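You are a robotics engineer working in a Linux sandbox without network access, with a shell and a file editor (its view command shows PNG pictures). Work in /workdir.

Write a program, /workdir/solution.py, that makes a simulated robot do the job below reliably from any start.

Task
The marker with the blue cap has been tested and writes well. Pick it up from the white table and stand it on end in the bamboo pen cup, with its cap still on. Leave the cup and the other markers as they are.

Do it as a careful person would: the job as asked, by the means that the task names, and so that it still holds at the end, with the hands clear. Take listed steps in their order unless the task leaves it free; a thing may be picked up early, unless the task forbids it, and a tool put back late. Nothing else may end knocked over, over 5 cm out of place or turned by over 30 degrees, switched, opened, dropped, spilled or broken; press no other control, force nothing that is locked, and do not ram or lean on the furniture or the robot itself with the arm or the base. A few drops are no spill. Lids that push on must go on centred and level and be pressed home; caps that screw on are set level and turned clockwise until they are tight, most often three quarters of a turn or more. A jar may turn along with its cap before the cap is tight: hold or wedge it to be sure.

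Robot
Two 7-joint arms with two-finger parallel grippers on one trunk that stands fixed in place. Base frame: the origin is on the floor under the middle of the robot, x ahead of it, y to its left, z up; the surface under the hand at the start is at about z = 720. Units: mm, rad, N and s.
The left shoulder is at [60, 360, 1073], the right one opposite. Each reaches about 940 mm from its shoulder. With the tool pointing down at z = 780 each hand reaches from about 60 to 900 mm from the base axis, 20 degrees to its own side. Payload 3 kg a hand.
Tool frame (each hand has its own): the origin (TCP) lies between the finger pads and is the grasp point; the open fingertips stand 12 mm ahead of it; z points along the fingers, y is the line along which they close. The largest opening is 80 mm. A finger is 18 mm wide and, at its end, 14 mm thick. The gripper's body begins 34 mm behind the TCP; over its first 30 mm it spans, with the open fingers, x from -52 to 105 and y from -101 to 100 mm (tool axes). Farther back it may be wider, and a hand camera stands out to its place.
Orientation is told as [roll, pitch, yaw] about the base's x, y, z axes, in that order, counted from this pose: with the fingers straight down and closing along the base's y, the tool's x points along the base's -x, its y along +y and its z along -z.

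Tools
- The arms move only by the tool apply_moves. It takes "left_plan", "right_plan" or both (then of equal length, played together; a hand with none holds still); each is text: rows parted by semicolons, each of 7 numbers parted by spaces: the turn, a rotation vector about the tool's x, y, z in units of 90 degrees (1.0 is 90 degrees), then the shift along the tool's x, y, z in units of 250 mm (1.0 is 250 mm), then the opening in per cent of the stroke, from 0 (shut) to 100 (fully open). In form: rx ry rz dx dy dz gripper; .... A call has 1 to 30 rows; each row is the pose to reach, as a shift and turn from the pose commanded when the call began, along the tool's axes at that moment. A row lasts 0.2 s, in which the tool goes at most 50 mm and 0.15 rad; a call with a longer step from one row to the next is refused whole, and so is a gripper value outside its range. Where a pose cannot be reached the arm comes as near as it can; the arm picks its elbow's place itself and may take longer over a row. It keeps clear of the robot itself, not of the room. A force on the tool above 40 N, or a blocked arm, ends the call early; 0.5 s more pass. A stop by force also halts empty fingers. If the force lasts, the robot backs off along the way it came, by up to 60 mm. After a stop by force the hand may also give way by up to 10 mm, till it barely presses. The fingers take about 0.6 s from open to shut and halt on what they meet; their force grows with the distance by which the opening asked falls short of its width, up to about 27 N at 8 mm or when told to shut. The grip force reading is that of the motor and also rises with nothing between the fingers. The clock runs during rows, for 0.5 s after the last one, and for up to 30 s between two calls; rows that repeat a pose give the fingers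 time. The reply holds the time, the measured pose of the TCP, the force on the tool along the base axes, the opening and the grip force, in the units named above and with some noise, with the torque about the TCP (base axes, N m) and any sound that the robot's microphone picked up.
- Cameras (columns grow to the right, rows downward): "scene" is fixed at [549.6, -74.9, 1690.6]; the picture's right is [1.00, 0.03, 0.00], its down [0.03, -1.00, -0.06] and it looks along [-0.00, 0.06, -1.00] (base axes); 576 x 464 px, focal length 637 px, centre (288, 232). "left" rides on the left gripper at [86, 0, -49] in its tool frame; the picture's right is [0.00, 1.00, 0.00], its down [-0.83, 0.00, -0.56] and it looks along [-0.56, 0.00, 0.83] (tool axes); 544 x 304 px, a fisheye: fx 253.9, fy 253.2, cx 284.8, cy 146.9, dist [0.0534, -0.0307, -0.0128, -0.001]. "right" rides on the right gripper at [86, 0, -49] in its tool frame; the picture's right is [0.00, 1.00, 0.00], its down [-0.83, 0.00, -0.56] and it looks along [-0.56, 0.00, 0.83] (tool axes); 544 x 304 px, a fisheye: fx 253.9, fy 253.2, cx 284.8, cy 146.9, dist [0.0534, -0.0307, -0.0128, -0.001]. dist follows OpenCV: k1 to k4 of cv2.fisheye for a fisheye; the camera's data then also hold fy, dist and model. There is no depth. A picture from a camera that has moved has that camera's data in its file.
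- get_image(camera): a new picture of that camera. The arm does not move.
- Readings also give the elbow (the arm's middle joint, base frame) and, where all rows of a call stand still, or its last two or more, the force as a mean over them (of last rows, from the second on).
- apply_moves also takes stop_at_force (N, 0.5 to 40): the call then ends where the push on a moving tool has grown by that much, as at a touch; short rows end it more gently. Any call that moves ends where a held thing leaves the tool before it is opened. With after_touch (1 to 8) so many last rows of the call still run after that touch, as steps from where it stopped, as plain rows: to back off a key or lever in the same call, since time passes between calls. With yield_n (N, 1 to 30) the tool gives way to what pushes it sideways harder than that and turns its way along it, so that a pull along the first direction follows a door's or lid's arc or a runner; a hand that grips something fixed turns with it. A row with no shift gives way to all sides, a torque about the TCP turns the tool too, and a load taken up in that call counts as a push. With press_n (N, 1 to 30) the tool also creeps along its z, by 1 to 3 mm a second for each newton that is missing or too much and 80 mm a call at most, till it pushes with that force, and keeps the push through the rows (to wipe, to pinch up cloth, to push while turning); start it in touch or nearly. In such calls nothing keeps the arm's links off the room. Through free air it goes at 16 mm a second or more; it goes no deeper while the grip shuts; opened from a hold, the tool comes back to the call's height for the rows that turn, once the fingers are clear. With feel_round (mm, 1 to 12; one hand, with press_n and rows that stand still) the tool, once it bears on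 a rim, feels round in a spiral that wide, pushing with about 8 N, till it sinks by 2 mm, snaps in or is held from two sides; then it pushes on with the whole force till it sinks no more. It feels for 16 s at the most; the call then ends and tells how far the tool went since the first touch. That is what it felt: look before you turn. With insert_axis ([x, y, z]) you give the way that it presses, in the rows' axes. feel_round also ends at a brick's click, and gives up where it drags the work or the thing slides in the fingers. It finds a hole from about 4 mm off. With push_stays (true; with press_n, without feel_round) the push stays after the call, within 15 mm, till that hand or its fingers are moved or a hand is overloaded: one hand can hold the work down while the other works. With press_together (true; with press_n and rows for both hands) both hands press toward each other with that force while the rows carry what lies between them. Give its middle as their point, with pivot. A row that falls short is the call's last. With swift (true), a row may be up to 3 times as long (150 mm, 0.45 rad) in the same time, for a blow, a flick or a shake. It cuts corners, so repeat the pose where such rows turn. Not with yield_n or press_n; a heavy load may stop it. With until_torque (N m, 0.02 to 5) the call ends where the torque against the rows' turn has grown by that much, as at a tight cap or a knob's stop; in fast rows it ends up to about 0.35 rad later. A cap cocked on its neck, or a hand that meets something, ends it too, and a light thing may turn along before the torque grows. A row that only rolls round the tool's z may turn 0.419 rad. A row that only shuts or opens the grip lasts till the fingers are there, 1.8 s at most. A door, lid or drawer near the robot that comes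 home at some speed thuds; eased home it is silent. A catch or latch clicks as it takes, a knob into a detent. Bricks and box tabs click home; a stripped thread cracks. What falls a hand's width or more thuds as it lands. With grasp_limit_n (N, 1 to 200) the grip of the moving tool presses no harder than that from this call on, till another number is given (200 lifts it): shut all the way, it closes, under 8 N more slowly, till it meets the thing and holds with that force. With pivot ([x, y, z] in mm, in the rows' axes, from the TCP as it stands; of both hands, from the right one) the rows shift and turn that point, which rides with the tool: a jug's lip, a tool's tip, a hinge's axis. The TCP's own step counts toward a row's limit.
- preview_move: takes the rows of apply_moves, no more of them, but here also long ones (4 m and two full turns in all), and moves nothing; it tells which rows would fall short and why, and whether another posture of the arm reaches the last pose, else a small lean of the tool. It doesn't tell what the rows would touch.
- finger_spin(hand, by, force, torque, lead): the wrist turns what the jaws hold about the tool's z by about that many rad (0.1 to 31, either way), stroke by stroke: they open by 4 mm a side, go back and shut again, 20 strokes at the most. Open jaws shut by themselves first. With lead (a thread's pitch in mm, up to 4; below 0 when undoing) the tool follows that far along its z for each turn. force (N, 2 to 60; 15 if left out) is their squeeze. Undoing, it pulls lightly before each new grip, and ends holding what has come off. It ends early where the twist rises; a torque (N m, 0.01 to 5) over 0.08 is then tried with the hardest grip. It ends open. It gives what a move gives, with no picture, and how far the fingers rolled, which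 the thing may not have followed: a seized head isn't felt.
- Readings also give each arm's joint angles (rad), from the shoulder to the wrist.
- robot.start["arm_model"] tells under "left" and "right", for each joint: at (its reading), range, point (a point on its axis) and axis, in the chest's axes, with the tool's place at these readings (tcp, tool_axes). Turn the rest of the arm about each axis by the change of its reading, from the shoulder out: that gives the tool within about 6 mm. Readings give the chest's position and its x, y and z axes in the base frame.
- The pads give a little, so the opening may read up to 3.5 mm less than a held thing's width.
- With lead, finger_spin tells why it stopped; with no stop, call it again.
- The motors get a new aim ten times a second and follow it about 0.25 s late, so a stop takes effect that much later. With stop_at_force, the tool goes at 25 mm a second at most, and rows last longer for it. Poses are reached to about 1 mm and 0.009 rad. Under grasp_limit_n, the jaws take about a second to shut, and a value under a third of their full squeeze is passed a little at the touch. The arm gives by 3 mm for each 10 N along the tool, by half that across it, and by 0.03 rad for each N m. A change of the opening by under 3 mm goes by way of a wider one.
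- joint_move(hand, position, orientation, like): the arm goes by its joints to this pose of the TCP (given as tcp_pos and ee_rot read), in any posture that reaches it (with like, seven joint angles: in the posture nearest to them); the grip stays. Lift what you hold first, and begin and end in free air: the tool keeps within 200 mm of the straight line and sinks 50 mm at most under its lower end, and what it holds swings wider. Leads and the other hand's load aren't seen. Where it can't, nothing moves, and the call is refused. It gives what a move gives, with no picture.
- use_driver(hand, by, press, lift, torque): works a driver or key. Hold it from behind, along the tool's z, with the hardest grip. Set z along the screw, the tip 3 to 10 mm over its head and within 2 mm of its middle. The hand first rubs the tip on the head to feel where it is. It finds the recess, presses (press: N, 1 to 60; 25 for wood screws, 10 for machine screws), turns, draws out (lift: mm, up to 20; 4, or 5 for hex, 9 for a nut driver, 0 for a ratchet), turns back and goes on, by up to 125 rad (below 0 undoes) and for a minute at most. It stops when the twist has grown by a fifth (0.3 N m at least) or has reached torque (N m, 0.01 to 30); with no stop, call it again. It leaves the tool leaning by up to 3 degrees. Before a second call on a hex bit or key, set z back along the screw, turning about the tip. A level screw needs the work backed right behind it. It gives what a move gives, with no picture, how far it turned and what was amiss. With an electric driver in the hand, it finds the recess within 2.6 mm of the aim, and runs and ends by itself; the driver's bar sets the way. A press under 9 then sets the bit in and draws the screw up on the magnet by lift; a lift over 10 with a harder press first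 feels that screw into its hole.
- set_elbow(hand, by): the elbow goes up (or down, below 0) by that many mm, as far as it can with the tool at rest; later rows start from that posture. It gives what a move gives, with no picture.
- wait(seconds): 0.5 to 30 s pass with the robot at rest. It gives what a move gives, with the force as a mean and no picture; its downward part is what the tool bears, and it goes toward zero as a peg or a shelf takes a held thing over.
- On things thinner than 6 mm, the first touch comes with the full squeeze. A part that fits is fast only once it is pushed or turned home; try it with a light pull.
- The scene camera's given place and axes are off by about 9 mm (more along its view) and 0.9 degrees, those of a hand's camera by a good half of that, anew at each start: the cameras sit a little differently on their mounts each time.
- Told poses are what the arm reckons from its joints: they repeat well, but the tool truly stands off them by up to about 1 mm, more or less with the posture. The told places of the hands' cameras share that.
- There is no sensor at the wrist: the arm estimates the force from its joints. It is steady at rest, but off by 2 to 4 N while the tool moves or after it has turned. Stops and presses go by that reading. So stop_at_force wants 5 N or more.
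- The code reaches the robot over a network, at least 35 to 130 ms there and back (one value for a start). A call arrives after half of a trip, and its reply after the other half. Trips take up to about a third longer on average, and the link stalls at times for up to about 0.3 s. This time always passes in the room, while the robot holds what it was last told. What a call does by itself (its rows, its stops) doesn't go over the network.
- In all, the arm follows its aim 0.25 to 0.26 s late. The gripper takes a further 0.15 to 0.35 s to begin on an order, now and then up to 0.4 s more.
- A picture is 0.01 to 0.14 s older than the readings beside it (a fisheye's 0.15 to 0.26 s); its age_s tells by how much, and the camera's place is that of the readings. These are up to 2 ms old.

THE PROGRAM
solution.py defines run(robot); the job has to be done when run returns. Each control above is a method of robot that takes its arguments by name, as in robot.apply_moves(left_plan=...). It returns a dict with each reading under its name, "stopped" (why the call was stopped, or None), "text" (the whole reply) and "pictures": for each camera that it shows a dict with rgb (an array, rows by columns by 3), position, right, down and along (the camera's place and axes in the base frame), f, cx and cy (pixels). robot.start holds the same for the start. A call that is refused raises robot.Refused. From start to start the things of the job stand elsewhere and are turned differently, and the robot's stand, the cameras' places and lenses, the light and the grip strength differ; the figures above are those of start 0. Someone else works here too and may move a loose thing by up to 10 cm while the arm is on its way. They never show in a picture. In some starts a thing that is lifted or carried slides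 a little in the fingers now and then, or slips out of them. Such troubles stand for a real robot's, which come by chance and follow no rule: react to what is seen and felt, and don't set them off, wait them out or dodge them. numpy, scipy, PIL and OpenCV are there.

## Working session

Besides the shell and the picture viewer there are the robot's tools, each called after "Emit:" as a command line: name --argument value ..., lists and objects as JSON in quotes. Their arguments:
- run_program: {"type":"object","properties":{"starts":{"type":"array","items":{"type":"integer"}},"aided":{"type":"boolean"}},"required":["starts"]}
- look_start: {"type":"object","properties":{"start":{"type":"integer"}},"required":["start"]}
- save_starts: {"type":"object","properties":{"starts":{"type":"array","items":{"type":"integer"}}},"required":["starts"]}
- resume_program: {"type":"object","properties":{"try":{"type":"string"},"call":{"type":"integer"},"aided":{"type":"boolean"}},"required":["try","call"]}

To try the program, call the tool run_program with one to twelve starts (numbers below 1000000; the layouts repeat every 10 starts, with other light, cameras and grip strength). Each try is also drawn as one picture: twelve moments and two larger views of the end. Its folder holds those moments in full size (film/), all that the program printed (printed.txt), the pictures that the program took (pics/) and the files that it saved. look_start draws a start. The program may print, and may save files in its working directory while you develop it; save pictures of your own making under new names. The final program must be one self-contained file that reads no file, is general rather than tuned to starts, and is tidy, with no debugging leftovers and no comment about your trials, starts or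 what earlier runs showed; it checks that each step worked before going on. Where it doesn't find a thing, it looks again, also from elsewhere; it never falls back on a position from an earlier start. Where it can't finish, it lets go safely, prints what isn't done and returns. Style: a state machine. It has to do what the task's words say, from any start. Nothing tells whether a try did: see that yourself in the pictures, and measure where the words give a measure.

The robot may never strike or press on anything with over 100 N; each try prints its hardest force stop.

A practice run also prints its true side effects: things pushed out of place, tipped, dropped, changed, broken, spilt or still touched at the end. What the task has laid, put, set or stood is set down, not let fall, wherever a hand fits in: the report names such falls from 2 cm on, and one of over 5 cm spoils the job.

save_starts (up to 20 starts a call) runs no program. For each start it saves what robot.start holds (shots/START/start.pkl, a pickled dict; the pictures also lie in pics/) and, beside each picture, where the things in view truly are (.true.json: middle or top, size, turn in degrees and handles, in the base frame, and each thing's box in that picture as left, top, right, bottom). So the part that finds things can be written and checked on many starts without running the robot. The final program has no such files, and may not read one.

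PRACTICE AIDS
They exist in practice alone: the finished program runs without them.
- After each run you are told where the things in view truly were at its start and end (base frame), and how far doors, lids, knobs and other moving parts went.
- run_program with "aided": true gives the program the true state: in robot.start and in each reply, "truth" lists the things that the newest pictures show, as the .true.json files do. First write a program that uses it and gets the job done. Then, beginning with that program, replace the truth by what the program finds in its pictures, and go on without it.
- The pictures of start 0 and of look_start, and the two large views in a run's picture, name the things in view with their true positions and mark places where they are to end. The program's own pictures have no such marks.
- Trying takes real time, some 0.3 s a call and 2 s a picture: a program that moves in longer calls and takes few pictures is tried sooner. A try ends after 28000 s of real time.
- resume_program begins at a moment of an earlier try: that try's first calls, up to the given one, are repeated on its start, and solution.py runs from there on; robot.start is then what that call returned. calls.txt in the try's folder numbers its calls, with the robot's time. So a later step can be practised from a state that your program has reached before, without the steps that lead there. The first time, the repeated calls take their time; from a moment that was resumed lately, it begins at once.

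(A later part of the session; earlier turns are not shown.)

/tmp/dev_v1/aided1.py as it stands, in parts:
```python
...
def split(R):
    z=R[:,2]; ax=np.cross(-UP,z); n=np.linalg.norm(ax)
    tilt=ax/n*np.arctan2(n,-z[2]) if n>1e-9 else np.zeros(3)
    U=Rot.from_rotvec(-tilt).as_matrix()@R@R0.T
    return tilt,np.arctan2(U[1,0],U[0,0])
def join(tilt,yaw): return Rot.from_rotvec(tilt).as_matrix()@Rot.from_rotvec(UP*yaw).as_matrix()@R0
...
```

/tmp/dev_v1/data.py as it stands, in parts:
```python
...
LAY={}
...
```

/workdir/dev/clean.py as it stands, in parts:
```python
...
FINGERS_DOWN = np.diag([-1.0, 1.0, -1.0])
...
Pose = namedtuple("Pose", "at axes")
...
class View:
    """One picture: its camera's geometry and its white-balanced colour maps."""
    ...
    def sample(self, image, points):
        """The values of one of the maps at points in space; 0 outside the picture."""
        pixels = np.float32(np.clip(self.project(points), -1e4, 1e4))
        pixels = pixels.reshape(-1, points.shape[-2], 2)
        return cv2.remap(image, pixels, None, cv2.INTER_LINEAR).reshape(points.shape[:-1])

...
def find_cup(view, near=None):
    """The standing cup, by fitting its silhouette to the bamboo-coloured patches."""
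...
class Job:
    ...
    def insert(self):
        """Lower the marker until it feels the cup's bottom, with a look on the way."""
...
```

```bash
cd /workdir && cat > dev/pics.py <<'E'
import sys,pickle,numpy as np
from PIL import Image, ImageDraw
# pics.py COLS run:idx,idx ...
cols=int(sys.argv[1]); ims=[]
for a in sys.argv[2:]:
    r,idx=a.split(':'); L=pickle.load(open(f'/workdir/runs/{r}/log.pkl','rb'))
    for i in idx.split(','):
        e=L[int(i)]; x=e['pic']['rgb']; x=np.clip(x*(210/np.percentile(x,90)),0,255).astype(np.uint8)
        im=Image.fromarray(x); im.thumbnail((544,304)); ImageDraw.Draw(im).text((4,4),f"{r} {i} {e['tag']} {e['cam']}",fill=(255,0,0)); ims.append(im)
S=Image.new('RGB',(544*cols,304*((len(ims)+cols-1)//cols)))
for k,im in enumerate(ims): S.paste(im,(544*(k%cols),304*(k//cols)))
S.save('/tmp/s.png')
E
python3 - <<'E'
import pickle
for r in ('012_start31','012_start36','012_start39'):
    L=pickle.load(open(f'/workdir/runs/{r}/log.pkl','rb')); print(r,' '.join(f"{i}:{e['tag'][:4]}/{e['cam'][0]}" for i,e in enumerate(L)))
L=pickle.load(open(f'/workdir/runs/012_start39/log.pkl','rb'))
for i,e in enumerate(L):
    T=e['truth']; T=T['things'] if isinstance(T,dict) else T
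    print(i,e['read']['time_s'],[t['centre'][:2] for t in (T or []) if t['name']=='pen cup'][:1],end='; ')
E
```

```text
012_start31 0:surv/s 1:surv/l 2:surv/r 3:appr/r 4:appr/r 5:gras/r 6:surv/s 7:surv/l 8:surv/r 9:appr/r 10:appr/r 11:gras/r 12:surv/s 13:surv/l 14:surv/r 15:appr/l 16:appr/l 17:gras/l 18:carr/s 19:carr/r 20:stag/l 21:stag/l 22:stag/r 23:alig/r 24:surv/s 25:surv/l 26:surv/r 27:appr/l 28:appr/l 29:carr/s 30:carr/r 31:stag/l 32:stag/l 33:stag/r 34:alig/r 35:alig/r 36:inse/r 37:veri/l 38:veri/r
012_start36 0:surv/s 1:surv/l 2:surv/r 3:appr/l 4:appr/l 5:gras/l 6:carr/s 7:carr/r 8:stag/l 9:stag/l 10:stag/r 11:alig/r 12:surv/s 13:surv/l 14:surv/r 15:appr/r 16:appr/r 17:gras/r 18:carr/s 19:carr/l 20:stag/r 21:stag/r 22:stag/l 23:alig/l 24:carr/s 25:carr/l 26:stag/r 27:stag/r 28:stag/l 29:alig/l 30:alig/l 31:inse/l 32:veri/l 33:veri/r
012_start39 0:surv/s 1:surv/l 2:surv/r 3:appr/r 4:appr/r 5:gras/r 6:carr/s 7:carr/l 8:surv/s 9:surv/l 10:surv/r 11:appr/r 12:appr/r 13:carr/s 14:carr/l 15:stag/r 16:stag/r 17:stag/l 18:alig/l 19:alig/l 20:inse/l 21:veri/l 22:veri/r
0 4.7 [[810.0, 56.0]]; 1 4.7 [[810.0, 56.0]]; 2 4.7 [[810.0, 56.0]]; 3 13.9 [[810.0, 56.0]]; 4 18.9 [[810.0, 56.0]]; 5 26.7 [[810.0, 56.0]]; 6 37.4 [[810.0, 56.0]]; 7 37.4 [[810.0, 56.0]]; 8 50.8 [[810.0, 56.0]]; 9 50.8 [[810.0, 56.0]]; 10 50.8 [[810.0, 56.0]]; 11 55.9 [[810.0, 56.0]]; 12 61.0 [[801.0, 125.0]]; 13 71.9 [[801.0, 125.0]]; 14 71.9 [[801.0, 125.0]]; 15 78.8 [[801.0, 125.0]]; 16 82.9 [[801.0, 125.0]]; 17 82.9 [[801.0, 125.0]]; 18 84.3 [[801.0, 125.0]]; 19 87.5 [[801.0, 125.0]]; 20 92.0 [[801.0, 125.0]]; 21 108.0 [[802.0, 125.0]]; 22 108.0 [[802.0, 125.0]]; 
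```

```bash
cd /workdir && python3 dev/pics.py 3 012_start31:5,11,17 012_start36:22,23,30 012_start39:18,19,21 && cat > /tmp/t3.py <<'E'
import sys,glob,pickle; sys.path.insert(0,'dev')
from clean import *
from data import LAY
np.set_printoptions(precision=1,suppress=True,linewidth=200)
def pose(r,h): return Pose(np.array(r[h+'_tcp_pos']),Rotation.from_euler('xyz',r[h+'_ee_rot']).as_matrix()@FINGERS_DOWN)
out=[]
for f in sorted(glob.glob('runs/0*/log.pkl')):
    if f[5:8] not in ('007','008','012'): continue
    s=int(f.split('/')[-2].split('start')[1]); L=pickle.load(open(f,'rb'))
    for e in [e for e in L if e['tag']=='grasp'][:2]:
        v=View(e['pic']); p=pose(e['read'],e['cam']); pt=p.at+p.axes@e['hold'][0]
        a=np.mgrid[-6:7:3,-6:7:3,-6:7:3].reshape(3,-1).T
        out.append(f"{s}:{(v.sample(v.blue,pt+a)>.15).mean():.2f}/{(v.sample(v.blue,pt+2*a)>.15).mean():.2f}")
print(' '.join(out))
L=pickle.load(open('runs/012_start36/log.pkl','rb'))
for i in (20,21,22,23,26,27,28,29,30,31): 
    c=find_cup(View(L[i]['pic']),LAY[6][1]); print(i,L[i]['cam'],c and c.foot)
E
python3 /tmp/t3.py
```

```text
21:0.62/0.40 24:0.69/0.38 25:0.79/0.38 100:0.70/0.39 101:0.72/0.43 102:0.70/0.33 103:0.66/0.35 104:0.86/0.42 106:0.84/0.40 107:0.87/0.45 108:0.89/0.52 109:0.74/0.44 109:0.59/0.30 1234:0.72/0.37 1234:0.78/0.36 5677:0.58/0.40 30:0.56/0.39 31:0.39/0.35 31:0.38/0.33 32:0.90/0.53 33:0.65/0.42 33:0.75/0.46 34:0.87/0.40 35:0.49/0.34 35:0.71/0.54 36:0.61/0.42 36:0.97/0.52 37:0.57/0.40 38:0.76/0.42 38:0.91/0.51 39:0.72/0.53
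20 right [818.  -27.7 720. ]
21 right [818.1 -27.8 720. ]
22 left [821.8 -28.9 720. ]
23 left None
26 right [816.8 -28.1 720. ]
27 right [817.8 -28.3 720. ]
28 left [822.2 -27.5 720. ]
29 left [821.9 -26.6 720. ]
30 left [822.3 -28.5 720. ]
31 left [822.3 -28.  720. ]
```

View /tmp/s.png

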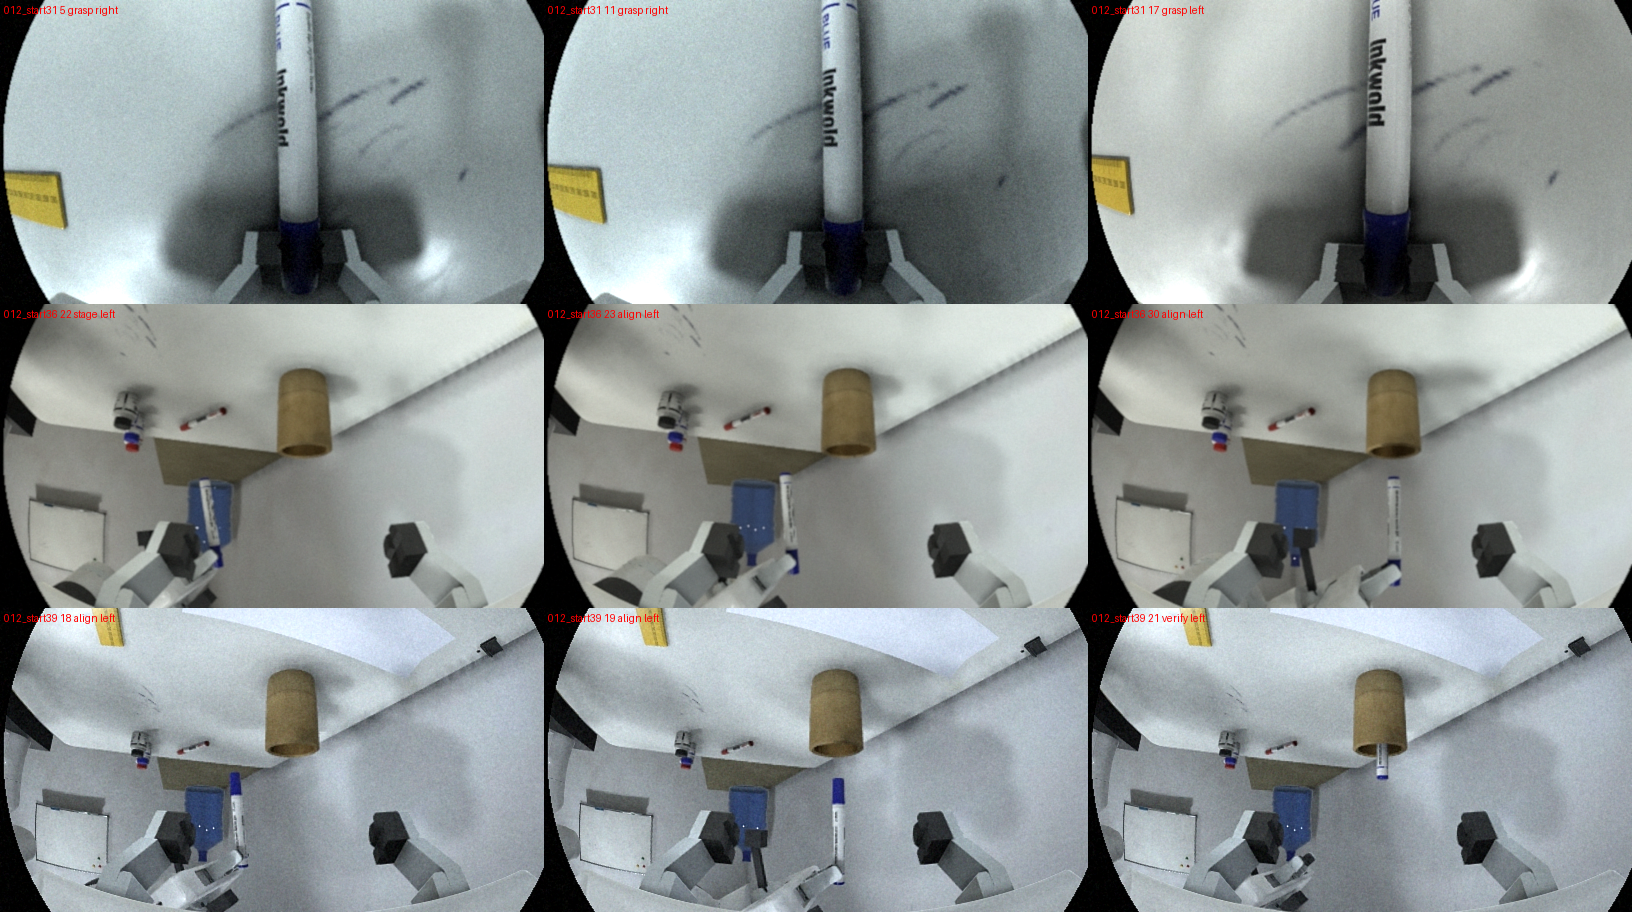

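```bash
cd /workdir; ls; ls dev; wc -l dev/p*.py; cat dev/build.sh; cat dev/p1_head.py dev/p2_see.py
```

```text
__pycache__
dev
pics
runs
shots
solution.py
start0
aided0.py
aided1.py
build.sh
clean.py
cover.py
data.py
evalsee.py
fault_drop.py
head.py
kin.py
p1_head.py
p2_see.py
p3_move.py
p4_job.py
pics.py
sheet.py
sub.py
view0.py
wrap.py
   63 dev/p1_head.py
  251 dev/p2_see.py
  204 dev/p3_move.py
  343 dev/p4_job.py
   12 dev/pics.py
  873 total
#!/bin/bash
# build.sh [final | extra files...]
cd /workdir; cat dev/p1_head.py dev/p2_see.py dev/p3_move.py dev/p4_job.py > dev/clean.py
if [ "$1" = final ]; then cp dev/clean.py solution.py; else cat dev/clean.py dev/wrap.py "$@" > solution.py; fi
python3 -m py_compile solution.py && wc -l solution.py
"""Stand the blue-capped marker on end in the bamboo pen cup.

One hand takes the lying marker near an end with a leaning grip, swings it
upright and lowers it into the cup until it feels the bottom. The other hand
watches from the side. Units are mm, rad and N, in the base frame.
"""
from collections import Counter, namedtuple
from itertools import product

import cv2
import numpy as np
from scipy.spatial.transform import Rotation

UP = np.array([0.0, 0.0, 1.0])
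FINGERS_DOWN = np.diag([-1.0, 1.0, -1.0])

# Sizes of the things.
TABLE_Z = 720.0
MARKER_LENGTH, MARKER_RADIUS = 138.0, 8.5
CAP_LENGTH, PLUG_LENGTH = 34.0, 4.0
CAP_TO_PLUG = MARKER_LENGTH - (CAP_LENGTH + PLUG_LENGTH) / 2
CUP_RADIUS, CUP_HEIGHT, CUP_BOTTOM = 36.5, 107.0, 9.0
LYING_Z = TABLE_Z + MARKER_RADIUS
RIM_Z = TABLE_Z + CUP_HEIGHT

# The robot, the grip, and the stations on the way.
LEFT_SHOULDER = np.array([60.0, 360.0, 1073.0])
EASY_REACH, FULL_REACH = 850.0, 895.0      # level, from a shoulder to the cup
GRIP_FROM_END = 19.0
OPEN_TO_GRASP, OPEN_TO_RELEASE, SHUT = 46.0, 30.0, 0.0
STROKE = 80.0
HIGH_LOOK, LOW_LOOK = 140.0, 60.0          # over the grasp
HOVER_Z = RIM_Z + 30                       # of the marker's lower end
CARRY_Z = HOVER_Z + MARKER_LENGTH - GRIP_FROM_END
TOUCH_FORCE = 6.0
ROWS_PER_CALL = 23                         # less than a half turn

Pose = namedtuple("Pose", "at axes")
Marker = namedtuple("Marker", "cap bearing spread")    # cap's middle, way to the tail
Cup = namedtuple("Cup", "foot weight")                 # weight: inverse covariance
Wall = namedtuple("Wall", "normal distance")
Grip = namedtuple("Grip", "by_cap lean")
Hold = namedtuple("Hold", "root slant length")         # the held marker, in tool axes
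Stations = namedtuple("Stations", "stage gate hover mouth bottom")


def heading(angle):
    """The level unit vector(s) at this bearing."""
    return np.stack([np.cos(angle), np.sin(angle), np.zeros_like(angle)], -1)


def bearing_of(vector):
    return np.arctan2(vector[..., 1], vector[..., 0])


def wrapped(angle):
    return (angle + np.pi) % (2 * np.pi) - np.pi


def level_distance(a, b):
    return np.linalg.norm((a - b)[..., :2], axis=-1)


# ---------------------------------------------------------------- seeing

class View:
    """One picture: its camera's geometry and its white-balanced colour maps."""

    def __init__(self, picture):
        self.origin = np.array(picture["position"], float)
        self.axes = np.array([picture[k] for k in ("right", "down", "along")], float)
        self.focal = np.array([picture["f"], picture.get("fy", picture["f"])], float)
        self.centre = np.array([picture["cx"], picture["cy"]], float)
        self.lens = None
        if picture.get("model") == "fisheye":
            self.lens = [*picture["dist"][::-1], 1.0]

        rgb = cv2.GaussianBlur(np.float32(picture["rgb"]), (0, 0), 0.8)
        grey = rgb.mean(2)
        rgb /= np.maximum(np.median(rgb[grey >= np.median(grey)], axis=0), 1)
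        red, green, blue = np.log(rgb + 0.06).transpose(2, 0, 1)
        self.light = (red + green + blue) / 3
        self.blue = blue - np.maximum(red, green)
        self.warm, self.yellow = red - green, green - blue
        self.clutter = np.float32((self.light < -0.75) | (np.hypot(self.warm, self.yellow) > 0.25))

    def project(self, points):
        local = (points - self.origin) @ self.axes.T
        if self.lens is None:
            scale = 1 / np.maximum(local[..., 2], 1e-3)
        else:
            off_axis = np.hypot(local[..., 0], local[..., 1]) + 1e-9
            angle = np.minimum(np.arctan2(off_axis, local[..., 2]), 1.4)
            scale = angle * np.polyval(self.lens, angle ** 2) / off_axis
        return local[..., :2] * scale[..., None] * self.focal + self.centre

    def on_level(self, pixel, z):
        """Where the ray through a pixel meets the height z; None if it doesn't."""
        flat = (pixel - self.centre) / self.focal
        local = np.append(flat, 1.0)
        if self.lens is not None:
            radius = angle = np.linalg.norm(flat) + 1e-9
            for _ in range(6):
                angle = min(radius / np.polyval(self.lens, angle ** 2), 1.4)
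            local = np.append(flat / radius * np.sin(angle), np.cos(angle))
        ray = local @ self.axes
        if ray[2] > -0.05 or z >= self.origin[2]:
            return None
        return self.origin + ray * (z - self.origin[2]) / ray[2]

    def shows(self, points):
        pixels = self.project(points)
        inside = ((pixels > 1) & (pixels < np.array(self.blue.shape[::-1]) - 2)).all(-1)
        if self.lens is not None:
            inside &= np.linalg.norm((pixels - self.centre) / self.focal, axis=-1) < 1.05
        return inside

    def sample(self, image, points):
        """The values of one of the maps at points in space; 0 outside the picture."""
        pixels = np.float32(np.clip(self.project(points), -1e4, 1e4))
        pixels = pixels.reshape(-1, points.shape[-2], 2)
        return cv2.remap(image, pixels, None, cv2.INTER_LINEAR).reshape(points.shape[:-1])

    def range_to(self, point):
        return np.linalg.norm(point - self.origin)

    def pixel_size(self, point):
        return self.range_to(point) / self.focal[0]

    def spread(self, point):
        """How far the camera's mounting may misplace a point, across the view."""
        shift, turn = (5.0, 0.009) if self.lens is None else (3.0, 0.005)
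        return np.hypot(shift, turn * self.range_to(point))

    def patches(self, mask, z):
        """(place at height z, area in mm^2, pixel) of each patch over the workspace."""
        _, _, stats, middles = cv2.connectedComponentsWithStats(np.uint8(mask))
        for pixels, middle in zip(stats[1:, cv2.CC_STAT_AREA], middles[1:]):
            place = self.on_level(middle, z) if pixels >= 15 else None
            if place is not None and 200 < place[0] < 1150 and abs(place[1]) < 750:
                yield place, pixels * self.pixel_size(place) ** 2, middle


def lying_grid(origin, bearings, along, across):
    """Points [bearing, along, across] on level strips that start at origin."""
    bearings = np.reshape(bearings, (-1, 1, 1))
    return (origin + heading(bearings) * np.reshape(along, (-1, 1, 1))
            + heading(bearings + np.pi / 2) * np.reshape(across, (-1, 1)))


def find_marker(view):
    """The lying marker: an oblong blue cap in line with a pale barrel and a blue plug."""
    bearings = np.radians(np.arange(0, 360, 1.5))
    lengths = CAP_TO_PLUG + np.arange(-9.0, 9.1, 1.5)
    middle = [-4.0, 0.0, 4.0]
    best, best_score = None, 0.0
    for cap, area, _ in view.patches(view.blue > 0.27, LYING_Z):
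        steepness = (view.origin[2] - LYING_Z) / view.range_to(cap)
        if not 250 < area < 1100 or steepness < 0.4:
            continue
        beside = MARKER_RADIUS / steepness + 2 * view.pixel_size(cap) + 2

        def look(image, along, across):
            return view.sample(image, lying_grid(cap, bearings, along, across))

        inside = look(view.blue, [-12, -6, 0, 6, 12], middle).mean((1, 2))
        around = look(view.blue, [-8, 0, 8], [-beside, beside]).mean((1, 2))
        oblong = (inside - 2 * around) / inside.max()
        barrel = np.arange(30.0, 100.0, 5)
        pale = np.median(look(view.light, barrel, middle), axis=(1, 2)) > -1.0
        plain = np.abs(np.median(look(view.blue, barrel, middle), axis=(1, 2))) < 0.08
        plug = look(view.blue, lengths, middle).mean(2) - np.maximum.reduce([
            look(view.blue, lengths, [-beside - 3, beside + 3]).max(2),
            look(view.blue, lengths + 12, middle).mean(2),
            look(view.blue, lengths - 7, middle).mean(2) / 2])
        score = plug * (oblong * (oblong > 0.75) * pale * plain)[:, None]
        score *= view.shows(lying_grid(cap, bearings, lengths + 3, [0]))[..., 0]
        if score.max() <= max(best_score, 0.05):
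            continue
        best_score = score.max()
        i, j = np.unravel_index(score.argmax(), score.shape)
        patch = lying_grid(cap, bearings[i], lengths[j] + np.arange(-4.0, 4.1),
                           np.arange(-beside, beside))[0]
        weights = view.sample(view.blue, patch)
        weights = np.maximum(weights - weights.max() / 2, 0)
        tail = np.tensordot(weights, patch, 2) / weights.sum()
        best = Marker(cap, bearing_of(tail - cap), view.spread(cap) / steepness)
    return best


def cup_outline(view, feet, margin):
    """Points [place, n] round the silhouettes of cups at feet, grown by margin."""
    radius, low, high = CUP_RADIUS + margin, -margin, CUP_HEIGHT + margin
    facing = bearing_of(view.origin - feet)[:, None]
    half = np.arccos(np.minimum(CUP_RADIUS / level_distance(view.origin, feet), 1))[:, None]
    arc, side = np.linspace(-1, 1, 20), np.linspace(low, high, 14)[1:-1]
    top = half + (arc + 1) * (np.pi - half) if view.origin[2] > RIM_Z else -arc * half
    angles = facing + np.hstack([arc * half, half + 0 * side, top, -half + 0 * side])
    heights = np.concatenate([low + 0 * arc, side, high + 0 * arc, side[::-1]])
    return feet[:, None] + radius * heading(angles) + heights[:, None] * UP


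def cup_match(view, bamboo, feet, margin):
    """The share of each outline's visible part that has bamboo inside and none outside."""
    outline = cup_outline(view, feet, 0.0)
    pixels = view.project(outline)
    pieces = np.linalg.norm(np.roll(pixels, 1, 1) - np.roll(pixels, -1, 1), axis=2)
    seen = pieces * view.shows(outline)
    contrast = sum(view.sample(bamboo, cup_outline(view, feet, -m))
                   - view.sample(bamboo, cup_outline(view, feet, m))
                   for m in (margin, 2 * margin)) / 2
    return (contrast * seen).sum(1) / np.maximum(seen.sum(1), 0.35 * pieces.sum(1))


def find_cup(view, near=None):
    """The standing cup, by fitting its silhouette to the bamboo-coloured patches."""
    hue_fits = (view.warm > 0.3 * view.yellow) & (view.warm < view.yellow)
    seeds = cv2.morphologyEx(np.uint8(hue_fits & (view.yellow > 0.17)),
                             cv2.MORPH_OPEN, np.ones((3, 3), np.uint8))
    bamboo = np.clip(view.yellow / 0.16 - 0.4, 0, 1) * np.clip((0.8 - view.yellow) / 0.2, 0, 1)
    steps = np.mgrid[-4:5, -4:5, 0:1].reshape(3, -1).T
    best, best_match = None, 0.45
    for place, area, pixel in view.patches(seeds, TABLE_Z + CUP_HEIGHT * 0.7):
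        if area < 500:
            continue
        places = [view.on_level(pixel, z) for z in np.linspace(TABLE_Z + 20, RIM_Z, 9)]
        feet = np.array([[*p[:2], TABLE_Z] for p in places if p is not None])
        fine = max(1.5, 1.3 * view.pixel_size(place))
        for step, margin in ((10, 7), (6, 5), (2.5, fine), (0.8, fine)):
            feet = feet[cup_match(view, bamboo, feet, margin).argmax()] + step * steps
        match = cup_match(view, bamboo, feet, fine)
        foot = feet[match.argmax()]
        if foot[0] < 330 or (near is not None and level_distance(foot, near) > 160):
            continue
        rind = cup_outline(view, foot[None], -5.0)
        rind = rind[view.shows(rind) & (view.sample(bamboo, rind) > 0.5)]
        if match.max() > best_match and len(rind) and view.sample(np.float32(hue_fits), rind).mean() > 0.5:
            best, best_match = foot, match.max()
    if best is None:
        return None
    middle = best + UP * CUP_HEIGHT / 2
    along = heading(bearing_of(best - view.origin))[:2]
    steepness = max((view.origin[2] - middle[2]) / view.range_to(middle), 0.3)
    weight = np.eye(2) - (1 - steepness ** 2) * np.outer(along, along)
    return Cup(best, weight / view.spread(middle) ** 2)


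def merged(cups):
    """One cup from several sightings; those far from the surest one are left out."""
    cups = [cup for cup in cups if cup is not None]
    if not cups:
        return None
    surest = max(cups, key=lambda cup: np.trace(cup.weight))
    cups = [cup for cup in cups if level_distance(cup.foot, surest.foot) < 40]
    weight = sum(cup.weight for cup in cups)
    middle = np.linalg.solve(weight, sum(cup.weight @ cup.foot[:2] for cup in cups))
    return Cup(np.append(middle, TABLE_Z), weight)


def find_wall(view, cup):
    """The table's far edge, where the wall begins: a long dark line beyond the cup."""
    bearings = np.radians(np.arange(-20, 20.1, 1.0))
    beyond = np.arange(CUP_RADIUS - 20, 480, 3.0)
    grid = lying_grid(cup.foot, bearings, beyond, np.arange(-400.0, 401, 16))
    light, seen = view.sample(view.light, grid), view.shows(grid)
    seen = seen[:, :-10] & seen[:, 10:]
    dip = np.minimum(light[:, :-10], light[:, 10:]) - light[:, 5:-5]
    share = ((dip > 0.03) & seen).sum(2) / np.maximum(seen.sum(2), 25)
    depth = (np.clip(dip, 0, 0.3) * seen).sum(2) * (share > 0.6)
    if not depth.any():
        return None
    i, j = np.unravel_index(depth.argmax(), depth.shape)
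    normal = heading(bearings[i])
    return Wall(normal, normal @ cup.foot + beyond[j + 5])


def find_tip(view, backdrop, pose, hold):
    """How the held marker sits, from the blue at its free end, seen from the side."""
    slants = np.radians(np.arange(-45, 100, 0.75))[:, None, None, None]
    lengths = hold.length + np.arange(-20.0, 25.0)
    x_axis, _, z_axis = pose.axes.T
    along = np.sin(slants) * x_axis + np.cos(slants) * z_axis
    across = np.cos(slants) * x_axis - np.sin(slants) * z_axis
    fresh = view.blue - np.maximum(cv2.dilate(backdrop.blue, np.ones((3, 3))) - 0.05, 0)
    fresh = np.maximum(fresh, 0) * np.clip(view.light + 2.0, 0, 1)

    def look(further, aside):
        return view.sample(fresh, pose.at + pose.axes @ hold.root
                           + along * (lengths + further)[:, None, None]
                           + across * np.reshape(aside, (-1, 1))).mean(2)

    middle = np.arange(-6.0, 7, 2)
    around = [look(0, middle + 20), look(0, middle - 20)]
    around += [look(further, middle) for further in (7, 10, 13, 16, 22)]
    contrast = look(0, middle) - np.maximum.reduce(around)
    expected = 1 + np.exp(-((slants[..., 0, 0] - hold.slant) / 0.25) ** 2)
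    i, j = np.unravel_index((contrast * expected).argmax(), contrast.shape)
    if contrast[i, j] < 0.025:
        return None
    return Hold(hold.root, slants[i].item(), lengths[j] + PLUG_LENGTH / 2)


def shows_marker_in(view, cup):
    """Whether a blue end of the marker stands out above the cup's mouth."""
    spots = np.mgrid[-40:41:4, -40:41:4, 10:41:3].reshape(3, -1).T
    spots = spots[np.hypot(spots[:, 0], spots[:, 1]) <= 40]
    return view.sample(view.blue, cup.foot + UP * CUP_HEIGHT + spots).max() > 0.15


def shows_cap_at(view, point):
    spots = np.mgrid[-6:7:3, -6:7:3, -6:7:3].reshape(3, -1).T
    return (view.sample(view.blue, point + spots) > 0.15).mean() > 0.4
```

```bash
cd /workdir; cat dev/p3_move.py
```

```text
# ---------------------------------------------------------------- poses and ways

def turn(vector):
    return Rotation.from_rotvec(vector).as_matrix()


def leaning(bearing, lean, camera_on_top=False):
    """Tool axes with the fingers raised by lean from straight down toward a bearing."""
    axes = Rotation.from_euler("ZY", [bearing, -lean]).as_matrix() @ FINGERS_DOWN
    return axes @ turn(UP * np.pi) if camera_on_top else axes


def shifted(pose, offset):
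    return Pose(pose.at + offset, pose.axes)


def at_height(pose, z):
    return shifted(pose, UP * (z - pose.at[2]))


def gap_between(pose, other):
    """(distance, angle) from one pose to another."""
    return (np.linalg.norm(other.at - pose.at),
            Rotation.from_matrix(other.axes @ pose.axes.T).magnitude())


def steps_between(start, goal, step, angle=0.13):
    rotation = Rotation.from_matrix(goal.axes @ start.axes.T).as_rotvec()
    shift = goal.at - start.at
    count = int(np.ceil(max(np.linalg.norm(shift) / step, np.linalg.norm(rotation) / angle, 1)))
    return [Pose(start.at + shift * k / count, turn(rotation * k / count) @ start.axes)
            for k in range(1, count + 1)]


def routes(start, goal):
    """Ways from pose to pose: the wrist may roll round either way, and tilt early or late."""
    def tilt_and_yaw(axes):
        hinge = np.cross(-UP, axes[:, 2])
        tilt = hinge / (np.linalg.norm(hinge) + 1e-12) * np.arccos(np.clip(-axes[2, 2], -1, 1))
        return tilt, bearing_of((turn(-tilt) @ axes @ FINGERS_DOWN)[:, 0])

    (tilt, yaw), (last_tilt, last_yaw) = tilt_and_yaw(start.axes), tilt_and_yaw(goal.axes)
    short = wrapped(last_yaw - yaw)
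    rolls = [short] if abs(short) < 0.8 else [short, short - np.sign(short) * 2 * np.pi]
    shares = np.linspace(0, 1, 9)[1:]
    for delay, roll in product((1, 3, 0.5), rolls):
        yield [Pose(start.at + (goal.at - start.at) * share,
                    turn(tilt + (last_tilt - tilt) * share ** delay)
                    @ turn(UP * (yaw + roll * share)) @ FINGERS_DOWN) for share in shares]


def grasp_pose(marker, grip):
    """Fingers across one end of the lying marker, leaning along it, just over the table."""
    end, bearing = marker.cap - heading(marker.bearing) * CAP_LENGTH / 2, marker.bearing
    if not grip.by_cap:
        end, bearing = end + heading(bearing) * MARKER_LENGTH, bearing + np.pi
    fingertip_drop = 12 * np.cos(grip.lean) + 9 * np.sin(grip.lean)
    pose = Pose(end + heading(bearing) * GRIP_FROM_END, leaning(bearing, grip.lean, True))
    return at_height(pose, TABLE_Z + fingertip_drop + 1.5)


def fresh_hold(grasp, grip):
    return Hold(grasp.axes.T @ UP * (LYING_Z - grasp.at[2]), np.pi / 2 - grip.lean,
                MARKER_LENGTH - GRIP_FROM_END)


def tip_in_tool(hold):
    return hold.root + hold.length * np.array([np.sin(hold.slant), 0, np.cos(hold.slant)])


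def stations(arm, cup, hold, veer):
    """The poses by which the marker goes into the cup.

    The fingers point along the line from the shoulder, but for veer. Near the
    shoulder the wrist cannot bend back as far, so the marker goes in aslant; at
    full reach it is stood on the near side of the cup's bottom.
    """
    reach = level_distance(cup.foot, arm.shoulder)
    facing = bearing_of(cup.foot - arm.shoulder) + veer
    easy_lean = np.radians(np.interp(reach, [600, 900], [39, 65]))
    tilt = np.clip(hold.slant - easy_lean, 0, np.radians(12))
    doubt = np.linalg.eigvalsh(cup.weight)[0] ** -0.5
    inset = max(np.tan(tilt) * (CUP_HEIGHT - CUP_BOTTOM) / 2, min(reach - FULL_REACH, 10 + 2 * doubt))

    lean = hold.slant - tilt
    axes = leaning(facing, lean)
    hover = Pose(cup.foot + UP * (HOVER_Z - TABLE_Z) - axes @ tip_in_tool(hold), axes)
    back, aside = -heading(facing), heading(facing + arm.side * np.pi / 2)
    return Stations(
        stage=Pose(hover.at + 130 * back + 65 * aside, leaning(facing, lean - 0.2)),
        gate=Pose(hover.at + 75 * back + 25 * aside, leaning(facing, lean - 0.11)),
        hover=hover,
        mouth=shifted(hover, UP * (RIM_Z - 30 - HOVER_Z)),
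        bottom=shifted(hover, UP * (TABLE_Z + CUP_BOTTOM - HOVER_Z) + inset * back))


def box_points(xs, ys, zs):
    ticks = [np.linspace(low, high, 2 + int((high - low) / 22)) for low, high in (xs, ys, zs)]
    return np.stack(np.meshgrid(*ticks), -1).reshape(-1, 3)


HAND_SHAPE = np.vstack([
    box_points((-9, 9), (-37, 37), (-34, 12)),          # fingers
    box_points((-30, 30), (-101, 101), (-100, -34)),    # body
    box_points((-52, 105), (-20, 20), (-90, -34)),      # camera and its counterpart
    box_points((-55, 55), (-55, 55), (-250, -100))])    # wrist


def is_clear(poses, cup, wall, hold):
    """Whether the hand keeps off the cup and the wall, and what it holds off the wall."""
    points = np.vstack([pose.at + HAND_SHAPE @ pose.axes.T for pose in poses])
    at_cup = (level_distance(points, cup.foot) < CUP_RADIUS + 10) & (points[:, 2] < RIM_Z + 3)
    if hold is not None:
        points = np.vstack([points, [pose.at + pose.axes @ tip_in_tool(hold) for pose in poses]])
    return not at_cup.any() and (points @ wall.normal).max() < wall.distance - 12


def is_crowded(view, marker, grip):
    """Whether the picture shows other things where the hand would come low."""
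    grasp = grasp_pose(marker, grip)
    points = grasp.at + HAND_SHAPE * [1.1, 1.1, 1] @ grasp.axes.T
    points = points[points[:, 2] < TABLE_Z + 70]
    points = points[np.abs((points - marker.cap) @ heading(marker.bearing + np.pi / 2)) > 35]
    points[:, 2] = TABLE_Z + 50
    return bool(view.sample(view.clutter, points).sum() > 1.5)


class Arm:
    """One arm; side is 1 for the left and -1 for the right."""

    def __init__(self, robot, readings, name, side):
        self.robot, self.readings, self.name, self.side = robot, readings, name, side
        self.shoulder = LEFT_SHOULDER * [1, side, 1]
        self.home_joints = list(self.read("joint angles"))
        self.asked_opening = STROKE

    def read(self, quantity):
        return self.readings[f"{self.name}_{quantity}"]

    @property
    def pose(self):
        axes = Rotation.from_euler("xyz", self.read("ee_rot")).as_matrix() @ FINGERS_DOWN
        return Pose(np.array(self.read("tcp_pos"), float), axes)

    def plan_for(self, poses):
        """The poses as rows; a turn goes on past a half turn instead of flipping over."""
        start, rotation, rows = self.pose, np.zeros(3), []
        for pose in poses:
            short = Rotation.from_matrix(start.axes.T @ pose.axes).as_rotvec()
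            long = short * (1 - 2 * np.pi / (np.linalg.norm(short) + 1e-12))
            rotation = long if np.linalg.norm(long - rotation) < np.linalg.norm(short - rotation) else short
            shift = start.axes.T @ (pose.at - start.at) / 250
            numbers = [*rotation / (np.pi / 2), *shift, 100 * self.asked_opening / STROKE]
            rows.append(" ".join(f"{number:.5f}" for number in numbers))
        return {f"{self.name}_plan": ";".join(rows)}

    def reaches(self, poses):
        try:
            return "every row is in reach" in self.robot.preview_move(**self.plan_for(poses))["text"]
        except self.robot.Refused:
            return False

    def go(self, poses, step=40.0, **options):
        """Move through the poses; False if the arm was stopped or fell short."""
        rows = [self.pose]
        for pose in poses:
            rows += steps_between(rows[-1], pose, step)
        for first in range(1, len(rows), ROWS_PER_CALL):
            plan = self.plan_for(rows[first:first + ROWS_PER_CALL])
            self.readings.update(self.robot.apply_moves(**plan, **options))
            if self.readings["stopped"]:
                return False
        distance, angle = gap_between(self.pose, rows[-1])
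        return distance < 8 and angle < 0.1

    def swing_to(self, pose, like):
        """Go to a pose by the joints, in the posture nearest to like."""
        angles = Rotation.from_matrix(pose.axes @ FINGERS_DOWN).as_euler("xyz")
        try:
            self.readings.update(self.robot.joint_move(
                hand=self.name, position=pose.at.tolist(), orientation=angles.tolist(), like=like))
        except self.robot.Refused:
            return False
        return gap_between(self.pose, pose)[0] < 10

    def feel_toward(self, goal, step):
        """Creep to the goal; True if a touch ends it. A touch must repeat to count."""
        for _ in range(4):
            before = self.pose
            self.go([goal], step, stop_at_force=TOUCH_FORCE)
            if not self.readings["stopped"]:
                return False
            if gap_between(self.pose, before)[0] < 3 or gap_between(self.pose, goal)[0] < 14:
                break
        return True

    def set_fingers(self, opening):
        self.asked_opening = opening
        self.go([self.pose] * 2)

    def is_holding(self):
        return self.asked_opening == SHUT and self.read("opening") > 5
```

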